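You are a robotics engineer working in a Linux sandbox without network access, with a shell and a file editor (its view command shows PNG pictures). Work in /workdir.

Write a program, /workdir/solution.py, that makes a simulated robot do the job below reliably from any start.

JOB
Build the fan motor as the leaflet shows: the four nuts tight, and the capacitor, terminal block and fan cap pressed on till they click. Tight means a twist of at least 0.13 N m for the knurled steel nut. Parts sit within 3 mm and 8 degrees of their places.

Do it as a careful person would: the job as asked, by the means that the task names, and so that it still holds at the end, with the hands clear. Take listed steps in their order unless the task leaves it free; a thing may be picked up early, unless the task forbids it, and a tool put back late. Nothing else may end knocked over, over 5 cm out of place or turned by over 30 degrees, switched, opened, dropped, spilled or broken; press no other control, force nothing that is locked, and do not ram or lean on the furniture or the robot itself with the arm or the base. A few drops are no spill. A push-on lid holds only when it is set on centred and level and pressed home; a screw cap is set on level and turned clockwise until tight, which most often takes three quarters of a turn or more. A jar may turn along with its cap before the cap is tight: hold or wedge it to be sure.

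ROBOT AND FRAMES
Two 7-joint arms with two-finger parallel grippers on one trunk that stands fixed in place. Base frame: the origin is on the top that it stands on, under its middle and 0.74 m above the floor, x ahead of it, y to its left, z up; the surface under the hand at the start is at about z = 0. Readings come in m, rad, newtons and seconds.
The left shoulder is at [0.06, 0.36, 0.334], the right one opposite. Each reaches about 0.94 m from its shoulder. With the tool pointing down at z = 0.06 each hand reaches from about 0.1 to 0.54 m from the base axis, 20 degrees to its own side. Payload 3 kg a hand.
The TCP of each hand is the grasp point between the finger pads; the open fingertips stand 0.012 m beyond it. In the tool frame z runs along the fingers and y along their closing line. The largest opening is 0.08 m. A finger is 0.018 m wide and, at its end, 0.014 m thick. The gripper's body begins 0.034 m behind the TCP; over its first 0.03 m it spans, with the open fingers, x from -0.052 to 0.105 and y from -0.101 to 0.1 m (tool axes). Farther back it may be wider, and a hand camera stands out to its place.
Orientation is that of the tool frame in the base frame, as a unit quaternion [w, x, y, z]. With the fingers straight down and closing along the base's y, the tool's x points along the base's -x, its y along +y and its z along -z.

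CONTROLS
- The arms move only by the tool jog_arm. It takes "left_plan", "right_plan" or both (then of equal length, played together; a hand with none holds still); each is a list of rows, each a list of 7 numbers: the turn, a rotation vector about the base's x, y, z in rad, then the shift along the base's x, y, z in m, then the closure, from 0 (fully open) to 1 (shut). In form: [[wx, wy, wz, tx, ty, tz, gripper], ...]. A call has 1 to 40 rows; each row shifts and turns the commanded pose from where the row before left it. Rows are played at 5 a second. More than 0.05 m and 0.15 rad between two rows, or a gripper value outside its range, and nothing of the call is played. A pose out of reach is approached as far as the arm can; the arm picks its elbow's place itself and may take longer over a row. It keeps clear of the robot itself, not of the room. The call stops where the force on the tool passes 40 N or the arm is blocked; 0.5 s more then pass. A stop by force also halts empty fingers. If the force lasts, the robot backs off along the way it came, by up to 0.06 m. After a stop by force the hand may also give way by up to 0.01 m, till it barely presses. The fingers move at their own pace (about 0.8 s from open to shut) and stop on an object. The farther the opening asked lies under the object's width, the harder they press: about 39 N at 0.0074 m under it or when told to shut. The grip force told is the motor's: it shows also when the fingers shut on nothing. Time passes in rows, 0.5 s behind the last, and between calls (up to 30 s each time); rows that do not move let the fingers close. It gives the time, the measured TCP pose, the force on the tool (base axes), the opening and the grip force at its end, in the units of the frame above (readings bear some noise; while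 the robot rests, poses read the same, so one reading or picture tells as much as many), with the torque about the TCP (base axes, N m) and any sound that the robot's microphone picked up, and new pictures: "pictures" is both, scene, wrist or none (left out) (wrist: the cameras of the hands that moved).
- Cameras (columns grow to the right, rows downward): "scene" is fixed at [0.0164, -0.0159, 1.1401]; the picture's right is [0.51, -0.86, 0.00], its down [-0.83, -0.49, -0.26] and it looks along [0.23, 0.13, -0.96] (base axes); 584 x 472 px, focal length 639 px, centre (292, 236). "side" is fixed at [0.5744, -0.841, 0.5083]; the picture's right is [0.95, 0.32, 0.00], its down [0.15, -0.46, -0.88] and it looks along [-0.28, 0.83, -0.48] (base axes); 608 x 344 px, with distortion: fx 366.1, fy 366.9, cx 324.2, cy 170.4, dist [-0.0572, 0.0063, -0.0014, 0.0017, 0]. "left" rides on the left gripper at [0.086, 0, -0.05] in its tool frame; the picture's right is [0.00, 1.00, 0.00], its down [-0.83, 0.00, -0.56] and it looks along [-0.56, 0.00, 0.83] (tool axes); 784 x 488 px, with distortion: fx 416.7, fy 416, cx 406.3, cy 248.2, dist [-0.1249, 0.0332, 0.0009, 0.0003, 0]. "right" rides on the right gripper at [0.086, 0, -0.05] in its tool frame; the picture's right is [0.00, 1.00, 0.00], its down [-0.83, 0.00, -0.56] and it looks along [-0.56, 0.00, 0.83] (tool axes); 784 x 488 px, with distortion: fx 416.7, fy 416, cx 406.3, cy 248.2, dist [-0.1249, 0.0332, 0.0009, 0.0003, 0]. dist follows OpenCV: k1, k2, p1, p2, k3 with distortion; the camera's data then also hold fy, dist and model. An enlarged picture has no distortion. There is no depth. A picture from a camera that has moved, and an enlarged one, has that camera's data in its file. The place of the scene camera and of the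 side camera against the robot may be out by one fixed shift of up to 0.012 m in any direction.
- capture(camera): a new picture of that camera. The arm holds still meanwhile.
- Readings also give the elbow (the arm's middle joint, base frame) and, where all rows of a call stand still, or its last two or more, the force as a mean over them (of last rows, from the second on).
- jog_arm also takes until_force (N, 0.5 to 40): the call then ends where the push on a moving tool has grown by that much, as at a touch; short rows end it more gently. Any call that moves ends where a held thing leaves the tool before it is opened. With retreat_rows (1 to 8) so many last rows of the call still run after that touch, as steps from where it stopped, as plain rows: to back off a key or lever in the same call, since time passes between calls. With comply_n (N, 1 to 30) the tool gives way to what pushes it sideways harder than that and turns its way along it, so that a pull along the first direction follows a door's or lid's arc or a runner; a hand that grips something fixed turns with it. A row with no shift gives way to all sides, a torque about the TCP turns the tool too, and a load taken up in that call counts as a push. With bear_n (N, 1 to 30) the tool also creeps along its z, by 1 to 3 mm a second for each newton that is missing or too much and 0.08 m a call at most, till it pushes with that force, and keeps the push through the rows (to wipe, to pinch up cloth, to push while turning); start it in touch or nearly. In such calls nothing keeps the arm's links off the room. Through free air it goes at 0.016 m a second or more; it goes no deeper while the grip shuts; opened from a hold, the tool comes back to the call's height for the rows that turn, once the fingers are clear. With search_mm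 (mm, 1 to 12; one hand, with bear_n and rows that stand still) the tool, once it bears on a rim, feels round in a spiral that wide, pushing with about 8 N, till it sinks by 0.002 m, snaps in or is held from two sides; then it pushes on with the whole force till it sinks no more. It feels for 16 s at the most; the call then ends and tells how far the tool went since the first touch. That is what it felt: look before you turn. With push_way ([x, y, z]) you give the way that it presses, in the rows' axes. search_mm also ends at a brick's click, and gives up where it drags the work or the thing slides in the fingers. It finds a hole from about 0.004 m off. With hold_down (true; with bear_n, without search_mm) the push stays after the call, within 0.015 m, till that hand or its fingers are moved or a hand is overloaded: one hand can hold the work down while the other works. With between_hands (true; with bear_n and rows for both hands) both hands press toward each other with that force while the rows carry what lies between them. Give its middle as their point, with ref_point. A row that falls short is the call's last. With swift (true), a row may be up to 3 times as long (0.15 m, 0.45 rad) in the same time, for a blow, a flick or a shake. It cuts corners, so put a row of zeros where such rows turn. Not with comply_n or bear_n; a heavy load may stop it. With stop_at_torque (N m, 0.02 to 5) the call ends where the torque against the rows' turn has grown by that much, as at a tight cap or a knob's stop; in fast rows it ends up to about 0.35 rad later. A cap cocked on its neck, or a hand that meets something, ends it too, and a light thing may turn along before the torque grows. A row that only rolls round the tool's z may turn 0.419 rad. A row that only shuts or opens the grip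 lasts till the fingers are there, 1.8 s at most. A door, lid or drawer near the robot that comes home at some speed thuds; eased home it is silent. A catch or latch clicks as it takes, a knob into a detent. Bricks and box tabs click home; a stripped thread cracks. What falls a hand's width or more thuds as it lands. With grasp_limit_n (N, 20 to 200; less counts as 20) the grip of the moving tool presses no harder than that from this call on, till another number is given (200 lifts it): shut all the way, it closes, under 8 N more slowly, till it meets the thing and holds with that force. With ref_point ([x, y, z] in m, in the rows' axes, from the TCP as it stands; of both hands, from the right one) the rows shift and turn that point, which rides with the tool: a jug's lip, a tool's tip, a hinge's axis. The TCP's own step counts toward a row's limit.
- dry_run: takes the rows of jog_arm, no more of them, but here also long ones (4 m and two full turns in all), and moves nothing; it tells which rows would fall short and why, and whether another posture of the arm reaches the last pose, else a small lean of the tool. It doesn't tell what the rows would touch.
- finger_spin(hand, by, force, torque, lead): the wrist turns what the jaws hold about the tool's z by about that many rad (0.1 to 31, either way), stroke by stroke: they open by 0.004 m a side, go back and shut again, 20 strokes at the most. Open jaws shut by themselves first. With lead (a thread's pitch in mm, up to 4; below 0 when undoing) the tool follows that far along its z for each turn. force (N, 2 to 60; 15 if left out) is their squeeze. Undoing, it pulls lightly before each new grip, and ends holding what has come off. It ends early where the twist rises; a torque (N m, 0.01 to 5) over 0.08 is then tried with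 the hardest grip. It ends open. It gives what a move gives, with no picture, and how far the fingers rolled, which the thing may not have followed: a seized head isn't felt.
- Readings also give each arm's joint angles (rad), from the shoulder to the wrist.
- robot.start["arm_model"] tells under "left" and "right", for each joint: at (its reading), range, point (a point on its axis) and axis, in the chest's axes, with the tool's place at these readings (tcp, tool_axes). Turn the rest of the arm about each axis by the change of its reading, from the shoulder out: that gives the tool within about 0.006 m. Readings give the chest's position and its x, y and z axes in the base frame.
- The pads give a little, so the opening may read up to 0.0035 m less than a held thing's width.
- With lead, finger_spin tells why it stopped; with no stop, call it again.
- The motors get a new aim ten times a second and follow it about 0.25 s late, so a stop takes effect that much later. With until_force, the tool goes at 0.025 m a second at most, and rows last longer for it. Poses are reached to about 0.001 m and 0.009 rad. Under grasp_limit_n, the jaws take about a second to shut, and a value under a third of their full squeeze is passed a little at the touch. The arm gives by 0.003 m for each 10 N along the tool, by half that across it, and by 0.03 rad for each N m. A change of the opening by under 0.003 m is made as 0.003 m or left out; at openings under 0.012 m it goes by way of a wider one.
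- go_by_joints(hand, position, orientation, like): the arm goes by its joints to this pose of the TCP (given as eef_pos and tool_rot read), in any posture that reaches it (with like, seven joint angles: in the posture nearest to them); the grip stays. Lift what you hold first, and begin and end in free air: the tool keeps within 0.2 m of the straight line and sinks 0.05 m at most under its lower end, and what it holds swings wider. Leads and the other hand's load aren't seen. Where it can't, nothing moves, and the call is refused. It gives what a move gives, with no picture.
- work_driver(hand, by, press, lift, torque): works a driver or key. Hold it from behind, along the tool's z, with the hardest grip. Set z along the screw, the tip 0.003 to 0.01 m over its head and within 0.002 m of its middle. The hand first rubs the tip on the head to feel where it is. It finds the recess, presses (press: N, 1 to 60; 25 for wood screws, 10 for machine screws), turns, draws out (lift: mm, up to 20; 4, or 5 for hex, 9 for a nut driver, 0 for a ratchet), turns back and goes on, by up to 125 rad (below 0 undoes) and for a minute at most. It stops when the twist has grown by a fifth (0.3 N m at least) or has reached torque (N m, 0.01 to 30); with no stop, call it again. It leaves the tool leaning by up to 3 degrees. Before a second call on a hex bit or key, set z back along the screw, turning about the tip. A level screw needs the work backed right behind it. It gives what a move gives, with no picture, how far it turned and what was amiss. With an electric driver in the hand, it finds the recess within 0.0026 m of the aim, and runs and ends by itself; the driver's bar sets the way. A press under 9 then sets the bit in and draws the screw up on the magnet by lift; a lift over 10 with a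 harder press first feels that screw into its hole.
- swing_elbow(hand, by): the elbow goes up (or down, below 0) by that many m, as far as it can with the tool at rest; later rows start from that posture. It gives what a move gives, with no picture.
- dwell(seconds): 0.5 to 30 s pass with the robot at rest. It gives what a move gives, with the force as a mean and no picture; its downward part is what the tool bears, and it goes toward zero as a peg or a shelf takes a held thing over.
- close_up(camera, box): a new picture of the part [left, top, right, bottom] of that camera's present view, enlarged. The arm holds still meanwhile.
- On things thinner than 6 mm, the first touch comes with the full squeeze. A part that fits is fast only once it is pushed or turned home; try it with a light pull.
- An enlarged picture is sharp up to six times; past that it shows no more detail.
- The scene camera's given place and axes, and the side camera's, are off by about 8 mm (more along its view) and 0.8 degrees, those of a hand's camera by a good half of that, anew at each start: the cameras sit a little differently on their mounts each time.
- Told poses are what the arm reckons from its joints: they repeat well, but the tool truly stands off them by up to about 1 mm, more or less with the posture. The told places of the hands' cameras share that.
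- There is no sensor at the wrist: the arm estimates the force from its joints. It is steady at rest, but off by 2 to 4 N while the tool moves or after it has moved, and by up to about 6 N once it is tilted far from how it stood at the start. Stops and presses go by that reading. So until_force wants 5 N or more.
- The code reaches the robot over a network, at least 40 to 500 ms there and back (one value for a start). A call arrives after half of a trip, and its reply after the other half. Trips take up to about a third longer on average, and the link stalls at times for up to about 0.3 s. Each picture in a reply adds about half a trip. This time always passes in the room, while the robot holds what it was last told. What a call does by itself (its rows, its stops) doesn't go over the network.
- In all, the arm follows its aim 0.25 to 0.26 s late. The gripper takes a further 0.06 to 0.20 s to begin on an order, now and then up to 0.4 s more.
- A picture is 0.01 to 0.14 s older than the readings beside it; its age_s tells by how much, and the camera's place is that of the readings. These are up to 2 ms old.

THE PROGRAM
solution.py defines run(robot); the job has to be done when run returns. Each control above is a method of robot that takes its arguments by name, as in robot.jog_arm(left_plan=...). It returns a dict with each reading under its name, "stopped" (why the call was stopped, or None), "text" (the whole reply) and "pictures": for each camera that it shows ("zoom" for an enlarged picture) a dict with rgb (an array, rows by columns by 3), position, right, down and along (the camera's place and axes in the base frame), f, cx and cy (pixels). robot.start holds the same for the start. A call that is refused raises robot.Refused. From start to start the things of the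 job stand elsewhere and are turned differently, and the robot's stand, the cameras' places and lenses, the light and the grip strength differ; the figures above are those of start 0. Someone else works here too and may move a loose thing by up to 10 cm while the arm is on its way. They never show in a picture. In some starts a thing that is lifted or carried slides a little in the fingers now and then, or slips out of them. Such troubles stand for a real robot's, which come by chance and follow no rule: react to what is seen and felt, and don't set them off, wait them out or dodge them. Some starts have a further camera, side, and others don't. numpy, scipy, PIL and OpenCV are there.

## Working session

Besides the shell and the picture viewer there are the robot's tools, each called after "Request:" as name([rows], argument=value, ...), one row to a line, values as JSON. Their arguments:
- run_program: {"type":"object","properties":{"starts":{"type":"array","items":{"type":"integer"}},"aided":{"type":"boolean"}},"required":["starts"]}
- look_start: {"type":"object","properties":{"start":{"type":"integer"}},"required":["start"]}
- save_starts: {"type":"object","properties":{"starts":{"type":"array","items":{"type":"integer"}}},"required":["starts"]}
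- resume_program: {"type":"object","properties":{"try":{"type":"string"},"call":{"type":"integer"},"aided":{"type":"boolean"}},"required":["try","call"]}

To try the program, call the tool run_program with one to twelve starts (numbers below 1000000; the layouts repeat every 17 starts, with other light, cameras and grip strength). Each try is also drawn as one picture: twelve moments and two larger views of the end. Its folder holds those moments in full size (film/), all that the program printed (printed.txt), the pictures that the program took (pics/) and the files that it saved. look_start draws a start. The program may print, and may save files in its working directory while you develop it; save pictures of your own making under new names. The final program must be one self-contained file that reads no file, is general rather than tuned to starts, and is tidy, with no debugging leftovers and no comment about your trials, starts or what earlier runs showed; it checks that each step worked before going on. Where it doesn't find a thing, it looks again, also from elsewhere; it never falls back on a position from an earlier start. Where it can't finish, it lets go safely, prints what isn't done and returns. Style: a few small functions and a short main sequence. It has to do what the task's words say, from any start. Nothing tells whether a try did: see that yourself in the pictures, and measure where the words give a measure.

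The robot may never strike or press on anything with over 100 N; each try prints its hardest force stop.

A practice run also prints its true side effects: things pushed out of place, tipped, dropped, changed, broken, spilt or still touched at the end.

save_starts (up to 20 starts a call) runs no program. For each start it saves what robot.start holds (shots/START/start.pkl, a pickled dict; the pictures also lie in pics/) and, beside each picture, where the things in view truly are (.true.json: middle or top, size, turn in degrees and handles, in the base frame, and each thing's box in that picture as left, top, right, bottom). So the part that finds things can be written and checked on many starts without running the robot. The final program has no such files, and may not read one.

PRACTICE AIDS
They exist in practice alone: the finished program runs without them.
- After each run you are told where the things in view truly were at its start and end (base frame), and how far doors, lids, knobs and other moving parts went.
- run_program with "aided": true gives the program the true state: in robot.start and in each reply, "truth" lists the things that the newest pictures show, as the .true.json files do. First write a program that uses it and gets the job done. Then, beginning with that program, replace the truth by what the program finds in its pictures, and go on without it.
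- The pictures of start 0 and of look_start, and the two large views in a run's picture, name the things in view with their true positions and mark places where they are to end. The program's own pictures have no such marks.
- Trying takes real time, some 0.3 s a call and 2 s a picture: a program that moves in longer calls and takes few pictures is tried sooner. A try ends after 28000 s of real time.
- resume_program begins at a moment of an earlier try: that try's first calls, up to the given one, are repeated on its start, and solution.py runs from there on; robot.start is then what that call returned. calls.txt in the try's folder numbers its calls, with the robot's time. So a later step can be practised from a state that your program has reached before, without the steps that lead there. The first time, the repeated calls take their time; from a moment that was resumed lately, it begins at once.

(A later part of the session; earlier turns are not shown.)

```bash
cd /workdir && cat src/a_geo.py src/b_solid.py src/c_arm.py
```

```text
"""Builds the fan motor with two arms and their hand cameras. Lengths are in mm, poses are 4 x 4 matrices."""
import itertools

import cv2
import numpy as np
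from scipy.optimize import least_squares
from scipy.spatial import cKDTree
from scipy.spatial.transform import Rotation

inv = np.linalg.inv
norm = np.linalg.norm
UP = np.array([0.0, 0.0, 1.0])


class Trouble(Exception):
    """A step did not go as planned."""


# ---------------------------------------------------------------- poses

def pose(place=(0, 0, 0), turn=(0, 0, 0)):
    matrix = np.eye(4)
    matrix[:3, :3] = Rotation.from_rotvec(turn).as_matrix()
    matrix[:3, 3] = place
    return matrix


def shift(x=0.0, y=0.0, z=0.0):
    return pose((x, y, z))


def spin(x=0.0, y=0.0, z=0.0):
    return pose(turn=(x, y, z))


def apply(matrix, points):
    return np.asarray(points) @ matrix[:3, :3].T + matrix[:3, 3]


def turn_of(matrix):
    return Rotation.from_matrix(matrix[:3, :3]).as_rotvec()


def wrap(angle):
    return (angle + np.pi) % (2 * np.pi) - np.pi


DOWN = spin(y=np.pi)

# ---------------------------------------------------------------- arm kinematics

SHOULDER = {"left": np.array([60, 360, 334.0]), "right": np.array([60, -360, 334.0])}
SENSE = {"left": np.array([-1, 1, -1, 1, -1, 1, -1]), "right": np.ones(7)}
LIMITS = np.array([[-2.86, -1.72, -2.86, 0.11, -2.86, -0.57, -3.64], [2.86, 1.72, 2.86, 3.03, 2.86, 3.12, 2.07]])
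LINKS = np.array([[0, 0, 0], [0, 0, 0], [0, 0, 316], [82.5, 0, 0], [-82.5, 0, 384], [0, 0, 0], [-88, 0, 207]])


def turns(axis, angles):
    return Rotation.from_rotvec(np.outer(angles, np.eye(3)[axis])).as_matrix()


def link_frames(side, joints):
    """Origin and axes of each link for many postures; the last link is the tool."""
    angles = np.atleast_2d(joints) * SENSE[side]
    place, axes, frames = SHOULDER[side], np.eye(3), []
    for i, link in enumerate(LINKS):
        place = place + axes @ link + np.zeros((len(angles), 3))
        axes = axes @ turns(1 if i % 2 else 2, angles[:, i])
        frames.append((place, axes))
    return frames


def limit_margin(joints):
    return np.minimum(joints - LIMITS[0], LIMITS[1] - joints).min(axis=-1)


def postures(side, tool, step=0.04):
    """All postures that reach a tool pose, sampled along the last joint."""
    q7 = np.tile(np.arange(*LIMITS[:, 6], step), 2) * SENSE[side][6]
    branch = np.repeat([1, -1], len(q7) // 2)
    wrist_axes = tool[:3, :3] @ turns(2, -q7)
    back = np.einsum("nji,nj->ni", wrist_axes, SHOULDER[side] - tool[:3, 3] + wrist_axes @ LINKS[6])
    upper, lower = np.hypot(82.5, 316), np.hypot(82.5, 384)
    with np.errstate(invalid="ignore"):
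        q4 = np.arccos(((back ** 2).sum(1) - upper ** 2 - lower ** 2) / (2 * upper * lower))
        q4 += np.arctan2(82.5, 316) + np.arctan2(82.5, 384)
        across = 82.5 - 82.5 * np.cos(q4) + 316 * np.sin(q4)
        along = -384 - 82.5 * np.sin(q4) - 316 * np.cos(q4)
        q6 = np.arctan2(-back[:, 0], back[:, 2]) + branch * np.arccos(along / np.hypot(back[:, 0], back[:, 2]))
    q6 = wrap(q6 - 1.3) + 1.3
    q5 = np.arctan2(-back[:, 1] / across, (np.cos(q6) * back[:, 0] + np.sin(q6) * back[:, 2]) / across)
    tail, wrist_axes = np.c_[q4, q5, q6, q7][np.isfinite(q5)], wrist_axes[np.isfinite(q5)]
    if not len(tail):
        return np.zeros((0, 7))
    r = wrist_axes @ turns(1, -tail[:, 2]) @ turns(2, -tail[:, 1]) @ turns(1, -tail[:, 0])
    found = [np.c_[np.arctan2(s * r[:, 1, 2], s * r[:, 0, 2]), s * np.arccos(r[:, 2, 2].clip(-1, 1)),
                   np.arctan2(s * r[:, 2, 1], -s * r[:, 2, 0]), tail] for s in (1, -1)]
    joints = np.vstack(found) * SENSE[side]
    return joints[limit_margin(joints) > 0]


def follow(side, joints, tool):
    """The postures that many postures turn into when the tool is jogged to a nearby pose."""
    for _ in range(4):
        frames = link_frames(side, joints)
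        tip, axes = frames[-1]
        hinges = [turned[:, :, 1 if i % 2 else 2] * SENSE[side][i] for i, (_, turned) in enumerate(frames)]
        rates = np.stack([np.c_[np.cross(hinge, tip - place) / 300, hinge]
                          for hinge, (place, _) in zip(hinges, frames)], axis=-1)
        twist = Rotation.from_matrix(tool[:3, :3] @ axes.transpose(0, 2, 1)).as_rotvec()
        error = np.c_[(tool[:3, 3] - tip) / 300, twist]
        joints = joints + (np.linalg.pinv(rates, 1e-3) @ error[..., None])[..., 0]
    return joints, norm(error, axis=1) < 0.003


def between(start, goal, pace, turn_pace=0.12):
    """Evenly spaced poses after start up to goal."""
    step, turn = goal[:3, 3] - start[:3, 3], turn_of(goal @ inv(start))
    count = int(max(1, np.ceil(norm(step) / pace), np.ceil(norm(turn) / turn_pace)))
    origin = shift(*-start[:3, 3]) @ start
    return [pose(start[:3, 3] + step * k / count, turn * k / count) @ origin for k in range(1, count + 1)]


# ---------------------------------------------------------------- solids

def spaced(low, high, step):
    return np.linspace(low, high, int(np.ceil((high - low) / step)) + 1)


def slab(start, way, low, high):
    """The stretch of start + t * way that lies between low and high."""
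    with np.errstate(divide="ignore", invalid="ignore"):
        first, second = (low - start) / way, (high - start) / way
    return np.fmin(first, second), np.fmax(first, second)


class Box:
    def __init__(self, x, y, z):
        self.low, self.high = np.array([x, y, z], float).T
        self.corners = np.array(list(itertools.product(x, y, z)), float)

    def cloud(self, step):
        grid = np.stack(np.meshgrid(*[spaced(*ends, step) for ends in zip(self.low, self.high)]), -1).reshape(-1, 3)
        return grid[((grid == self.low) | (grid == self.high)).any(axis=1)]

    def gap(self, points):
        beyond = np.maximum(self.low - points, points - self.high)
        return norm(np.maximum(beyond, 0), axis=-1) + np.minimum(beyond.max(axis=-1), 0)

    def hides(self, points, eye):
        enter, leave = slab(points, eye - points, self.low + 0.3, self.high - 0.3)
        return np.maximum(enter.max(axis=1), 0) < np.minimum(leave.min(axis=1), 1)


class Tube:
    def __init__(self, z, outer, inner=0.0, at=(0, 0)):
        self.z, self.outer, self.inner, self.at = z, outer, inner, np.array(at, float)

    def cloud(self, step):
        rims = [(self.outer, z) for z in spaced(*self.z, step)]
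        rims += [(r, z) for r in spaced(self.inner, self.outer, step)[:-1] for z in self.z]
        return np.array([(*self.at + r * np.array([np.cos(a), np.sin(a)]), z) for r, z in rims
                         for a in spaced(0, 2 * np.pi, min(1.0, step / max(r, 1)))[1:]])

    def hides(self, points, eye):
        start, way = points[:, :2] - self.at, (eye - points)[:, :2]
        enter, leave = slab(points[:, 2], eye[2] - points[:, 2], self.z[0] + 0.3, self.z[1] - 0.3)
        square = (way ** 2).sum(axis=1) + 1e-9
        nearest = -(start * way).sum(axis=1) / square
        half = np.sqrt(np.maximum(nearest ** 2 - ((start ** 2).sum(axis=1) - (self.outer - 0.3) ** 2) / square, 0))
        enter, leave = np.maximum(enter, nearest - half).clip(0, 1), np.minimum(leave, nearest + half).clip(0, 1)
        widest = np.maximum(*[norm(start + t[:, None] * way, axis=1) for t in (enter, leave)])
        return (enter < leave) & (widest > (self.inner + 0.3 if self.inner else -1))


def cloud_of(solids, step):
    return np.vstack([solid.cloud(step) for solid in solids])


def fingers(opening):
    """The fingers in the tool frame."""
    spans = [((-9, 9), 14.2, (-3, 12)), ((-10, 10), 20, (-11, -3)), ((-10.5, 10.5), 26, (-34, -11))]
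    return [Box(x, sorted([s * opening / 2, s * (opening / 2 + thick)]), z) for x, thick, z in spans for s in (1, -1)]


HAND = [Box((-22, 22), (-102, 102), (-50, -34)), Box((-26, 26), (-104, 104), (-72, -50)),
        Box((-32, 32), (-104, 104), (-127, -72)), Box((-52, -20), (-17, 17), (-82, -44)),
        Box((67, 92), (-13, 13), (-84, -47)), Box((92, 106), (-13, 13), (-84, -53)), Box((20, 70), (-6, 6), (-100, -65))]

# Balls that cover the arm: link, place in that link (of the right arm; the left one is its mirror image), radius.
BALLS = np.array(
    [(0, 0, 0, z, 62) for z in (-170, -110)] + [(0, 0, y, 0, 60) for y in (-75, 0, 75)]
    + [(1, 0, 0, z, 62) for z in (110, 180, 250)] + [(3, 0, y, 0, 58) for y in (-58, 0, 58)]
    + [(3, -82, 0, z, 58) for z in (70, 160)]
    + [(4, 0, 50, -180, 44), (4, 0, 85, -120, 34), (4, 0, 92, -65, 36), (4, 0, 80, 0, 52), (4, 0, 5, 0, 54)]
    + [(5, -88, 0, z, 50) for z in (-32, 15, 65)]
    + [(6, 0, y, -66, 40) for y in (-72, -36, 0, 36, 72)] + [(6, 80, 0, -56, 32)]
    + [(6, 0, y, -8, 22) for y in (-42, 0, 42)], float)
TRUNK_BALLS, WRIST_BALLS, HAND_BALLS = slice(0, 5), slice(14, None), slice(21, None)


def ball_places(side, joints):
    frames = link_frames(side, joints)
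    mirror = [1, SENSE[side][0], 1]
    return np.stack([frames[int(link)][0] + frames[int(link)][1] @ np.multiply(place, mirror)
                     for link, *place, _ in BALLS], axis=1)


def ball_gaps(places, radii, other_places, other_radii):
    return (norm(places[:, :, None] - other_places[:, None], axis=-1) - radii[:, None] - other_radii).min(axis=(1, 2))


def room_cloud(leaflet):
    """The robot's stand and the room, which is laid out round the leaflet; the tightest case while that is unknown."""
    x, (right, left) = (470, (90, -110)) if leaflet is None else (leaflet[0, 3], (leaflet[1, 3],) * 2)
    left, right = left + 615, right - 670
    stand = [Tube((0, 60), 58), Box((-82, 85), (-32, 32), (88, 117))]
    stand += [Tube((z, z + 100), 28, at=(-0.16 * (z - 60), 0)) for z in range(60, 800, 100)]
    stand += [Tube((0, 140), 92, at=(x0, y0)) for x0 in (52, -5) for y0 in (360, -360)]
    walls = [Box((x + 180, x + 180), (right - 300, left), (0, 800)), Box((-400, x + 180), (left, left), (0, 800)),
             Box((-400, x - 200), (right, right), (0, 800)), Box((x - 60, x + 180), (right, left), (585, 620)),
             Box((x + 10, x + 180), (right, left), (555, 555)),
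             Box((-400, x - 90), (max(left - 75, 445), left), (435, 480))]
    board = np.array([(0.72 * z, y, z) for z in spaced(0, 265, 8) for y in spaced(-222, 222, 8)])
    cloth = Box((0, 180), (-520, -240), (0, 140)).cloud(12)
    frames = [shift(x, y) for y in (-110, 90)] if leaflet is None else [leaflet]
    return np.vstack([cloud_of(stand, 10), cloud_of(walls, 25)] + [apply(f, np.vstack([board, cloth])) for f in frames])


# ---------------------------------------------------------------- moving the arms

TRAVEL_HEIGHT = 210
FULL_OPENING = 80
MOUNT = shift(86, 0, -50) @ spin(y=np.radians(-34)) @ spin(z=np.pi / 2)


class Arm:
    """One arm with its gripper and its camera."""

    def __init__(self, cell, side, reply):
        self.cell, self.side = cell, side
        self.opening, self.load = FULL_OPENING, None
        self.take_readings(reply)
        self.lens = reply["pictures"][side]
        mount = inv(self.tool) @ camera_pose(self.lens)
        self.told_mount, self.mount_error = MOUNT if abs(mount - MOUNT).max() < 2 else mount, np.eye(4)

    def take_readings(self, reply):
        place, turn, self.joints, self.force, gap = (np.array(reply[f"{self.side}_{name}"], float) for name in (
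            "eef_pos", "tool_rot", "joint angles", "wrist_force", "finger_gap"))
        self.tool, self.gap = pose(1000 * place, Rotation.from_quat(np.roll(turn, -1)).as_rotvec()), 1000 * gap

    def command(self, control, **arguments):
        reply = getattr(self.cell.robot, control)(**arguments)
        self.take_readings(reply)
        return reply

    @property
    def other(self):
        return next(arm for arm in self.cell.arms if arm is not self)

    def jog(self, steps, **options):
        """Plays (turn, shift) steps and tells why the call was stopped, if it was."""
        rows = [[*map(float, turn), *map(float, np.divide(step, 1000)), 1 - self.opening / FULL_OPENING]
                for turn, step in steps]
        return self.command("jog_arm", **{f"{self.side}_plan": rows}, **options)["stopped"]

    def stay(self, rows=1, **options):
        return self.jog([((0, 0, 0), (0, 0, 0))] * rows, **options)

    def slide(self, goal, pace, **options):
        """Moves straight towards a pose, pace mm a row."""
        tools = [self.tool] + between(self.tool, goal, pace)
        steps = [(turn_of(b @ inv(a)), b[:3, 3] - a[:3, 3]) for a, b in zip(tools, tools[1:])]
        for first in range(0, len(steps), 40):
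            stopped = self.jog(steps[first:first + 40], **options)
            if stopped:
                return stopped
        return None

    def move(self, goal, pace=30, within=3.0):
        """Moves straight to a pose through free air, and corrects what is left over."""
        for _ in range(3):
            stopped = self.slide(goal, pace)
            if stopped:
                raise Trouble(stopped)
            if norm(self.tool[:3, 3] - goal[:3, 3]) < within:
                return
        if norm(self.tool[:3, 3] - goal[:3, 3]) > 3:
            raise Trouble(f"the {self.side} hand fell short")

    def grip(self, opening, **options):
        self.opening = float(np.clip(opening, 0, FULL_OPENING))
        self.stay(**options)

    def clearance(self, joints, obstacles, whole_hand):
        """How far postures keep from the obstacles, from the other arm and from the arm's own trunk."""
        places, radii = ball_places(self.side, joints), BALLS[:, 4]
        moving = slice(TRUNK_BALLS.stop, None if whole_hand else HAND_BALLS.start)
        gaps = [(obstacles.query(places[:, moving], distance_upper_bound=120)[0] - radii[moving]).min(axis=1),
                (places[:, moving, 2] - radii[moving]).min(axis=1) - 6,
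                ball_gaps(places, radii, ball_places(self.other.side, self.other.joints), radii) - 10,
                ball_gaps(places[:, WRIST_BALLS], radii[WRIST_BALLS], places[:, TRUNK_BALLS], radii[TRUNK_BALLS])]
        if whole_hand and self.load:
            tip, axes = link_frames(self.side, joints)[-1]
            load = tip[:, None] + apply(self.load.in_hand, self.load.shape.hull) @ axes.transpose(0, 2, 1)
            gaps += [obstacles.query(load, distance_upper_bound=60)[0].min(axis=1), load[..., 2].min(axis=1)]
        return np.min(gaps, axis=0)

    def way_is_free(self, start, goal, obstacles):
        joints = np.linspace(start, goal, int(abs(goal - start).max() / 0.06) + 3)
        tips = link_frames(self.side, joints)[-1][0]
        if tips[:, 2].min() < min(tips[0, 2], tips[-1, 2]) - 40:
            return False
        gaps = self.clearance(joints, obstacles, True)
        return bool(gaps.min() >= min(20, gaps[0] - 2, gaps[-1] - 2))

    def route(self, goal, obstacles):
        """Postures that lead from the present one to the goal by straight lines of the joints."""
        start = self.joints
        if self.way_is_free(start, goal, obstacles):
            return [goal]
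        vias = np.array([np.array([q1, q2, 0, q4, 0, np.pi - q2 - q4, 0]) * SENSE[self.side]
                         for q1 in spaced(-0.6, 1.6, 0.28) for q2, q4 in ((-0.5, 2.75), (-0.2, 2.55), (0.1, 2.25))])
        vias = np.vstack([vias + np.eye(7)[6] * q7 for q7 in (start[6], (start[6] + goal[6]) / 2, goal[6])])
        vias = vias[np.argsort(norm(vias - start, axis=1) + norm(vias - goal, axis=1))]
        vias = vias[self.clearance(vias, obstacles, True) > 20]
        firsts, lasts = [], []
        for via in vias:
            firsts += [via] * self.way_is_free(start, via, obstacles)
            lasts += [via] * self.way_is_free(via, goal, obstacles)
            if firsts and lasts and firsts[-1] is via is lasts[-1]:
                return [via, goal]
        pairs = itertools.product(firsts[:6], lasts[:6])
        return next(([*pair, goal] for pair in pairs if self.way_is_free(*pair, obstacles)), None)

    def travel(self, start, goal):
        """Goes from posture to posture in hops that are short enough to be taken straight."""
        length = norm((goal - start) * [1, 1, 1, 1, 1.8, 1, 0.4])
        if length < 1.3:
            tip, axes = link_frames(self.side, goal)[-1]
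            turn = np.roll(Rotation.from_matrix(axes[0]).as_quat(), 1)
            try:
                stopped = self.command("go_by_joints", hand=self.side, position=(tip[0] / 1000).tolist(),
                                       orientation=turn.tolist(), like=goal.tolist())["stopped"]
            except self.cell.robot.Refused as refusal:
                stopped = length < 0.2 and str(refusal)
            if stopped:
                raise Trouble(stopped)
            if stopped is None:
                return
        self.travel(start, (start + goal) / 2)
        self.travel((start + goal) / 2, goal)

    def strain(self, joints):
        """Low for an upright, relaxed posture."""
        elbow = link_frames(self.side, joints)[3][0]
        return (0.5 * abs(joints[:, 2]) + 0.5 * abs(joints[:, 4]) + (660 - elbow[:, 2]) / 500
                + 4 * np.maximum(0.3 - limit_margin(joints), 0))

    def postures_for(self, path, obstacles):
        """Postures at a path's first pose from which all of it can be jogged, and their strain."""
        first = postures(self.side, path[0], 0.02)
        first = first[limit_margin(first) > 0.09]
        if len(first):
            first = first[np.argsort(self.strain(first))[:48:2]]
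            first = first[self.clearance(first, obstacles, True) > 10]
        joints, worst = first, np.zeros(len(first))
        for tool in [path[0]] + [tool for a, b in zip(path, path[1:]) for tool in between(a, b, 40, 0.3)]:
            if not len(joints):
                break
            joints, reached = follow(self.side, joints, tool)
            good = reached & (limit_margin(joints) > 0.03) & (self.clearance(joints, obstacles, False) > 8)
            first, joints, worst = first[good], joints[good], np.maximum(worst, self.strain(joints))[good]
        return first, worst

    def plans(self, choices, obstacles):
        """From (cost, path) choices, the (cost, path, posture) plans that the arm can carry out, best first."""
        found = []
        for cost, path in sorted(choices, key=lambda choice: choice[0]):
            if len(found) >= 4 and cost + 0.3 > min(plan[0] for plan in found):
                break
            first, strain = self.postures_for(path, obstacles)
            if len(first):
                costs = cost + strain + 0.1 * norm(first - self.joints, axis=1)
                found.append((costs.min(), path, first[costs.argmin()]))
        return sorted(found, key=lambda plan: plan[0])

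    def reach(self, choices):
        """Goes to the first pose of the best path that can be had, and returns that path."""
        obstacles = cKDTree(self.cell.obstacles())
        for _, path, joints in self.plans(choices, obstacles)[:8]:
            route = self.route(joints, obstacles)
            if route:
                for start, goal in zip([self.joints, *route], route):
                    self.travel(start, goal)
                return path
        raise Trouble(f"out of the {self.side} arm's reach")

    def rest(self):
        """Makes room for the other arm."""
        outward = -SENSE[self.side][0]
        choices = [(2 * (0.9 - bearing), [shift(*SHOULDER[self.side][:2]) @ spin(z=outward * bearing)
                                          @ shift(310, 0, 250) @ DOWN]) for bearing in spaced(0, 0.9, 0.15)]
        self.reach(choices)


def camera_pose(data):
    axes = np.c_[data["right"], data["down"], data["along"]]
    return pose(np.array(data["position"]) * 1000, Rotation.from_matrix(axes).as_rotvec())
```

```bash
cd /workdir && cat src/d_see.py src/e_parts.py src/f_cell.py
```

```text
# ---------------------------------------------------------------- seeing

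def ring(radius, z, at=(0, 0)):
    """Points along a level circle, each with its direction."""
    a = spaced(0, 2 * np.pi, np.clip(1.5 / radius, 0.13, 0.4))[1:]
    return np.c_[at[0] + radius * np.cos(a), at[1] + radius * np.sin(a), z + 0 * a, -np.sin(a), np.cos(a), 0 * a]


def line(start, end):
    way = np.subtract(end, start)
    share = np.linspace(0.1, 0.9, int(np.clip(norm(way) / 1.5, 3, 14)))[:, None]
    return np.c_[start + share * way, 0 * share + way / norm(way)]


def polygon(corners):
    return np.vstack([line(a, b) for a, b in zip(corners, np.roll(corners, -1, axis=0))])


def rectangle(x, y, z):
    return polygon([(x[0], y[0], z), (x[1], y[0], z), (x[1], y[1], z), (x[0], y[1], z)])


def carried(matrix, edges):
    return np.c_[apply(matrix, edges[:, :3]), edges[:, 3:] @ matrix[:3, :3].T]


class Shape:
    """A thing's solids, its sharp edges, and the round solids whose outlines show."""

    def __init__(self, solids, edges, barrels=(), sweep=()):
        self.solids, self.edges, self.barrels = solids, np.vstack(edges), barrels
        self.cloud, self.hull = cloud_of([*solids, *sweep], 4), cloud_of([*solids, *sweep], 25)
        self.height = self.cloud[:, 2].max()
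        self.middle = np.array([0, 0, self.height / 2])
        self.radius = norm(self.cloud - self.middle, axis=1).max()

    def edges_from(self, eye):
        edges = [self.edges]
        for barrel in self.barrels:
            way = eye[:2] - barrel.at
            for side in (1, -1) * int(norm(way) > 1.5 * barrel.outer):
                a = np.arctan2(way[1], way[0]) + side * np.arccos(barrel.outer / norm(way))
                edges.append(line(*[(*barrel.at + barrel.outer * np.array([np.cos(a), np.sin(a)]), z) for z in barrel.z]))
        edges = np.vstack(edges)
        return edges[~hidden(self.solids, edges[:, :3], eye)]


def hidden(solids, points, eye):
    return np.any([solid.hides(points, eye) for solid in solids], axis=0)


class Picture:
    """An undistorted picture; screens are the (pose, solids) of what may stand in the way."""

    def __init__(self, data, arm, screens):
        self.rgb = cv2.GaussianBlur(data["rgb"].astype(np.float32), (0, 0), 0.7)
        self.focal, self.centre = data["f"], np.array([data["cx"], data["cy"]])
        self.size = np.array(self.rgb.shape[1::-1])
        self.told, self.arm, self.screens, self.fields = camera_pose(data), arm, screens, {}

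    @property
    def camera(self):
        return self.told @ self.arm.mount_error

    def project(self, in_camera):
        return in_camera[:, :2] / in_camera[:, 2:] * self.focal + self.centre

    def pixels(self, points):
        return self.project(apply(inv(self.camera), np.atleast_2d(points)))

    def shows(self, pixels, border=3):
        return ((pixels > border) & (pixels < self.size - 1 - border)).all(axis=-1)

    def place(self, pixel, z):
        """The point at height z that a pixel shows."""
        eye, way = self.camera[:3, 3], self.camera[:3, :3] @ [*(pixel - self.centre) / self.focal, 1]
        return eye + way * (z - eye[2]) / way[2]

    def unscreened(self, points, shape):
        eye = self.camera[:3, 3]
        free = np.ones(len(points), bool)
        for frame, solids in self.screens:
            if solids is not shape.solids:
                free &= ~hidden(solids, apply(inv(frame), points), apply(inv(frame), eye))
        return free

    def outline(self, shape, frame):
        """The visible edge points of a shape, their pixels and the edges' normals there."""
        edges = shape.edges_from(apply(inv(frame), self.camera[:3, 3]))
        placed = carried(frame, edges)
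        pixels = self.pixels(placed[:, :3])
        along = self.pixels(placed[:, :3] + 0.1 * placed[:, 3:]) - pixels
        normals = along[:, ::-1] * [1, -1] / (norm(along, axis=1, keepdims=True) + 1e-9)
        keep = self.unscreened(placed[:, :3], shape)
        return edges[keep, :3], pixels[keep], normals[keep]

    def sample(self, pixels):
        pixels = pixels.astype(np.float32)
        return cv2.remap(self.rgb, pixels[..., 0], pixels[..., 1], cv2.INTER_CUBIC, borderMode=cv2.BORDER_REPLICATE)

    def field(self, shrink):
        """The edges of the shrunken picture as vectors of length up to 1 at twice their normals' angle."""
        if shrink not in self.fields:
            small = cv2.GaussianBlur(self.rgb, (0, 0), 0.6 * shrink)[::shrink, ::shrink]
            down, right = np.gradient(small, axis=(0, 1))
            xx, yy, xy = (right ** 2).sum(axis=2), (down ** 2).sum(axis=2), (right * down).sum(axis=2)
            self.fields[shrink] = np.dstack([xx - yy, 2 * xy]) / (xx + yy + 25)[..., None]
        return self.fields[shrink]

    def match(self, shape, frame, reach):
        """How well a shape's outline fits when it is shifted across the view by up to reach, and where it fits best."""
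        middle = apply(inv(self.camera) @ frame, shape.middle)
        _, pixels, normals = self.outline(shape, frame)
        if len(pixels) < 12 or middle[2] < 40:
            return 0.0, frame
        scale = self.focal / middle[2]
        shrink = int(max(1, round(scale * np.clip(shape.radius / 40, 0.3, 1.2))))
        pixels, span = np.round(pixels / shrink).astype(int), int(np.ceil(reach * scale / shrink))
        corner, field = pixels.min(axis=0), self.field(shrink)
        size = pixels.max(axis=0) - corner + 1
        if size.max() > 2 * max(field.shape):
            return 0.0, frame
        pattern = np.zeros((*size[::-1], 2), np.float32)
        np.add.at(pattern, tuple((pixels - corner).T[::-1]), np.c_[normals ** 2 @ [1, -1], 2 * normals.prod(axis=1)])
        window = cv2.warpAffine(field, np.c_[np.eye(2), span - corner], tuple(map(int, size + 2 * span)), flags=0)
        scores = cv2.GaussianBlur(cv2.matchTemplate(window, pattern, cv2.TM_CCORR), (0, 0), 0.5) / len(pixels)
        step = (np.array(np.unravel_index(scores.argmax(), scores.shape)[::-1]) - span) * shrink / scale
        return float(scores.max()), shift(*self.camera[:3, :2] @ step) @ frame

    def nearest_edges(self, pixels, normals, reach):
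        """For each pixel the best edge within reach along its normal, and how far to trust that."""
        offsets = spaced(-np.ceil(reach) - 1, np.ceil(reach) + 1, 0.5)
        across = pixels[:, None] + offsets[:, None] * normals[:, None]
        profile = sum(self.sample(across + k * (normals[:, ::-1] * [1, -1])[:, None]) for k in (-1.5, 0, 1.5)) / 3
        slope = norm(profile[:, 2:] - profile[:, :-2], axis=2)
        peaks = (slope[:, 1:-1] >= slope[:, 2:]) & (slope[:, 1:-1] > slope[:, :-2])
        merit = peaks * np.sqrt(slope[:, 1:-1]) * np.exp(-0.5 * (offsets[2:-2] / (0.6 * reach)) ** 2)
        best = merit.argmax(axis=1)
        before, peak, after = (slope[np.arange(len(best)), best + k] for k in range(3))
        offset = offsets[best + 2] + 0.25 * (before - after) / np.minimum(before - 2 * peak + after, -1e-6)
        trust = (merit.max(axis=1) > 0) * self.shows(pixels) * np.clip((peak - 2) / 8, 0, 1)
        return pixels + normals * np.where(trust > 0, offset, 0)[:, None], trust


def fit(shape, frame, pictures, doubt, reaches=(8, 5, 3, 2, 2), mount_doubt=None):
    """The pose at which a shape's edges lie best on those in the pictures, and the share of them that were found.

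    doubt tells how far the given pose may be out along and about its own axes (mm, rad). With mount_doubt, the
    camera's mount is corrected too.
    """
    arm, middle = pictures[0].arm, shift(*shape.middle)
    scale, mount = np.r_[doubt, mount_doubt or ()], arm.mount_error

    def moved(x):
        x = x * scale
        return frame @ middle @ pose(x[:3], x[3:6]) @ inv(middle), mount @ pose(x[6:9], x[9:]) if mount_doubt else mount

    def misses(x, matches):
        placed, error = moved(x)
        return np.concatenate([((picture.project(apply(inv(picture.told @ error) @ placed, points)) - found) * normals)
                               .sum(axis=1) for picture, points, normals, found, _ in matches])

    x = np.zeros(len(scale))
    for reach in reaches:
        placed, arm.mount_error = moved(x)
        outlines = [(picture, *picture.outline(shape, placed)) for picture in pictures]
        matches = [(picture, points, normals, *picture.nearest_edges(pixels, normals, reach))
                   for picture, points, pixels, normals in outlines if len(points)]
        if not matches:
            return frame, 0.0
        trust = np.concatenate([match[-1] for match in matches])
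        miss = misses(x, matches)
        rates = np.stack([misses(x + step, matches) - miss for step in np.eye(len(x)) * 1e-3], axis=1) / 1e-3
        step = np.zeros(len(x))
        for _ in range(5):
            weight = trust / (1 + ((miss + rates @ step) / (0.3 * reach)) ** 2) / reach ** 2
            step = -np.linalg.solve(rates.T * weight @ rates + np.eye(len(x)), rates.T @ (weight * miss) + x)
        x = x + step
    placed, arm.mount_error = moved(x)
    return placed, float(np.mean(trust * (abs(misses(x, matches)) < 1.5)))



def locate(shape, frames, pictures, reach, doubt):
    """Searches the last picture round some likely poses of a shape, and fits the best of them to all pictures."""
    frame = max((pictures[-1].match(shape, frame, reach) for frame in frames), key=lambda found: found[0])[1]
    scale = pictures[-1].focal / norm(apply(frame, shape.middle) - pictures[-1].camera[:3, 3])
    return fit(shape, frame, pictures, doubt, np.maximum(scale * np.array([1.2, 0.8, 0.5, 0.3, 0.2, 0.1]), 2))

# ---------------------------------------------------------------- the parts

def rings(*sizes, at=(0, 0)):
    return np.vstack([ring(radius, z, at) for radius, z in sizes])


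def repeated(edges, count):
    return np.vstack([carried(spin(z=2 * np.pi * k / count), edges) for k in range(count)])


def base_shape():
    studs = [Tube((12, 79), 2.5, at=stud) for stud in STUDS]
    solids = [Box((-89.6, 89.6), (-51.7, 51.7), (0, 11)), Tube((12, 32), 32.7, 29.1, AXIS), Tube((12, 28), 29, 26, AXIS),
              Tube((12, 22), 14.6, 11.8, AXIS), Tube((12, 23.6), 15.9, 13.6, SOCKET),
              Box((48, 76), (-36, -20), (12, 14.8)), Box((53.3, 70.7), (-30.8, -25.2), (15, 22))]
    edges = [rectangle((-89.6, 89.6), (-51.7, 51.7), 10.9), rectangle((-58, -12), (-48.9, -39.9), 12.2),
             rectangle((48, 76), (-36, -20), 14.8), rectangle((53.3, 70.7), (-30.8, -25.2), 22),
             rings((15.9, 23.6), (13.6, 23.6), at=SOCKET),
             rings((14.55, 21.9), (11.85, 21.9), (5.05, 16.8), (32.7, 31.9), (29.1, 31.9), at=AXIS)]
    return Shape(solids + studs + [Tube((79, 82), 1.5, at=stud) for stud in STUDS], edges, studs)


def shield_shape():
    ends = [(48.08, 0), (0, 48.08), (-48.08, 0), (0, -48.08)]
    solids = [Tube((0, 11), 15, 5.4), Tube((11, 17), 14.9, 11.6), Box((-42, 42), (-5, 5), (0, 5)),
              Box((-5, 5), (-42, 42), (0, 5))] + [Tube((0, 5), 7.3, 3.3, end) for end in ends]
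    arm = [line((14, 7.5, 5), (42, 4.9, 5)), line((14, -7.5, 5), (42, -4.9, 5)), rings((7.3, 4.9), (3.4, 4.9), at=ends[0])]
    return Shape(solids, [repeated(np.vstack(arm), 4), rings((14.8, 17), (11.8, 17), (5.4, 9.7))])


def fan_shape():
    corners = [(10.6, -4.8, 3.3), (38.2, -16.6, 3.3), (44.3, -11.9, 3.3), (45.8, 0, 6.8), (44.3, 11.9, 10.3),
               (38.2, 16.6, 10.3), (10.6, 4.8, 10.3)]
    blade = np.vstack([line(a, b) for a, b in zip(corners, corners[1:])])
    hub = Tube((0, 16), 11, 3.1)
    return Shape([hub], [repeated(blade, 5), rings((10.9, 15.9), (3.1, 16), (10.9, 0.1), (3.1, 0))], [hub],
                 sweep=[Tube((3, 11), 45, 11)])


def block_shape():
    x, y = (-13.2, 13.2), (-7.4, 7.4)
    edges = [rectangle(x, y, z) for z in (0, 9, 19.8)] + [line((a, b, 0), (a, b, 20)) for a in x for b in y]
    edges += [ring(2.4, 20, (a, 0)) for a in (-8, 0, 8)] + [rectangle((-9.2, 9.2), (-3.3, 3.3), 0)]
    return Shape([Box(x, y, (0, 19.9))], edges)


def turned_shape(barrels, sizes, others=()):
    return Shape([*barrels, *others], [rings(*sizes)], barrels)


AXIS, SOCKET, HEADER = (-35, 0), (62, 24), (62, -28)
STUDS = [(AXIS[0] + x, y) for x in (-34, 34) for y in (-34, 34)]
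SHAPES = {
    "base": base_shape(), "shield": shield_shape(), "fan": fan_shape(), "block": block_shape(),
    "bearing": turned_shape([Tube((0, 7), 11, 4.3)], [(r, z) for r in (4.7, 6.2, 9.4, 10.55) for z in (0, 7)]),
    "stator": turned_shape([Tube((10, 36.4), 28.9, 15.9)],
                           [(28.8, 36.15), (15.9, 36.3), (28.8, 10.3), (15.1, 10.9), (25.4, 40.2), (17.1, 40.8)],
                           [Tube((0, 10), 24, 18.5), Tube((36.5, 46), 24, 18.5)]),
    "rotor": turned_shape([Tube((14.2, 38.7), 14.7), Tube((42, 78.9), 3.9), Tube((78.9, 102), 3), Tube((0, 11), 3.9)],
                          [(13.45, 41.85), (14.7, 38.6), (14.65, 14.1), (3.87, 78.7), (2.1, 103), (13.4, 11)],
                          [Tube((11, 41.75), 13.4), Tube((102, 103), 2)]),
    "sleeve": turned_shape([Tube((0.6, 55.4), 6, 2.8)], [(6, 55.4), (2.7, 55.1), (6, 0.5), (2.7, 0.9)],
                           [Tube((0, 56), 5, 3.8)]),
    "nut": turned_shape([Tube((4.3, 12.6), 9, 3)], [(8.5, 12.9), (2.85, 12.5), (9, 4.3), (6.3, 0), (2.85, 0.3)],
                        [Tube((0, 13), 6, 3.2)]),
    "cap": turned_shape([Tube((0, 12), 8)], [(8, 11.9), (6, 13.9), (8.1, 0.4), (3.1, 0)], [Tube((12, 14), 6)]),
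    "capacitor": turned_shape([Tube((1, 45), 12.5)], [(12.55, 25.6), (12.55, 35.6), (12.5, 0.6), (11.9, 45.7), (10.6, 48.7)],
                              [Tube((0, 49), 11)]),
}



# ---------------------------------------------------------------- the work place

class Part:
    def __init__(self, kind, frame):
        self.kind, self.shape, self.frame = kind, SHAPES[kind], frame
        self.in_hand, self.built = None, False

    @property
    def middle(self):
        return apply(self.frame, self.shape.middle)

    @property
    def cloud(self):
        return apply(self.frame, self.shape.cloud)


def unfold(robot):
    """Brings both hands in front of their shoulders, clear of the shelf."""
    plans = {}
    for side, shoulder in SHOULDER.items():
        step = np.array([350, shoulder[1], 250]) / 1000 - robot.start[f"{side}_eef_pos"]
        plans[f"{side}_plan"] = [[0, 0, 0, *map(float, step / 14), 0]] * 14 + [[0] * 7] * 3
    return robot.jog_arm(**plans, pictures="wrist")


class Cell:
    """The robot and what is known about the things round it."""

    def __init__(self, robot):
        self.robot, self.room, self.parts, self.base = robot, room_cloud(None), [], None
        reply = unfold(robot)
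        self.arms = [Arm(self, side, reply) for side in SHOULDER]
        self.at_work = None

    def standing(self, but=None):
        return [part for part in self.parts if part is not but and part.in_hand is None]

    def obstacles(self, but=None):
        return np.vstack([self.room] + [part.cloud for part in self.standing(but)])

    def call_on(self, arm):
        """Gives the table to one arm."""
        if self.at_work is not arm:
            arm.other.rest()
            self.at_work = arm

    def move_base(self, frame):
        change = frame @ inv(self.base.frame)
        for part in self.parts:
            if part.built:
                part.frame = change @ part.frame


def look(arm, centre, radius):
    """An enlarged picture of what lies within a radius of a point."""
    lens, cell = arm.lens, arm.cell
    seen = apply(inv(arm.tool @ arm.told_mount @ arm.mount_error), centre)
    corners = seen + [[-1.6 * radius, -radius, 0], [1.6 * radius, radius, 0]]
    corners[:, :2] = np.clip(corners[:, :2] / seen[2], -1.2, 1.2) * seen[2]
    matrix = np.array([[lens["f"], 0, lens["cx"]], [0, lens["fy"], lens["cy"]], [0, 0, 1]])
    pixels = cv2.projectPoints(corners, np.zeros(3), np.zeros(3), matrix, np.array(lens["dist"]))[0].reshape(2, 2)
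    size = np.array(lens["rgb"].shape[1::-1])
    half = np.clip((pixels[1] - pixels[0]) / 2, size / 12, size / 2)
    middle = np.clip(pixels.mean(axis=0), half, size - half)
    data = cell.robot.close_up(camera=arm.side, box=[int(v) for v in (*middle - half, *middle + half)])["pictures"]["zoom"]
    arm.tool = camera_pose(data) @ inv(arm.told_mount)
    screens = [(arm.tool, fingers(arm.gap))] + [(part.frame, part.shape.solids) for part in cell.standing()
                                                if norm(part.middle - centre) < radius + 120]
    if arm.load:
        screens.append((arm.tool @ arm.load.in_hand, arm.load.shape.solids))
    return Picture(data, arm, screens)


def view_pose(arm, centre, yaw, pitch, distance):
    turned = spin(z=yaw) @ spin(y=pitch) @ DOWN
    return shift(*centre - apply(turned @ arm.told_mount, [0, 0, distance])) @ turned


def view(arm, centre, radius, distance, yaw=0.0, pitch=0.6, aside=0.0):
    """Looks at a point from about the given side; at yaw 0 the camera is on the shoulder's side."""
    arm.cell.call_on(arm)
    bearing, mirror = np.arctan2(*(centre - SHOULDER[arm.side])[1::-1]), SENSE[arm.side][0]
    changes = itertools.product((0, -0.4, 0.4), (0, 0.15, -0.15, 0.3, -0.3), (0, 30, -30), (0, -50, 50, -100, 100))
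    arm.reach([(2 * abs(turn) + 3 * abs(tip) + abs(back) / 60 + abs(step) / 40,
                [view_pose(arm, centre, bearing + mirror * (yaw + turn), pitch + tip, distance + back)
                 @ shift(y=mirror * (aside + step))]) for turn, tip, back, step in changes])
    return look(arm, centre, radius)


def calibrate(arm):
    """Finds how the camera sits on the hand from several views of the base."""
    base, pictures = arm.cell.base, []
    for yaw, pitch, aside in ((0, 0.6, 100), (0, 0.6, -100), (-0.9, 0, 0), (1.1, 0, 0), (3.0, 0, 0)):
        try:
            pictures.append(view(arm, base.middle - 15 * UP, 80, 250, yaw, pitch, aside))
        except Trouble:
            continue
    frame, score = fit(base.shape, base.frame, pictures, (3, 3, 1, 0.003, 0.003, 0.02), (24, 16, 12, 8, 5, 3, 2, 2),
                       (4, 4, 6, 0.012, 0.012, 0.012))
    log("calibrated", arm.side, len(pictures), score, vec(arm.mount_error), vec(frame))
    if score < 0.6:
        raise Trouble(f"the {arm.side} camera could not be calibrated")
    arm.cell.move_base(frame)
```

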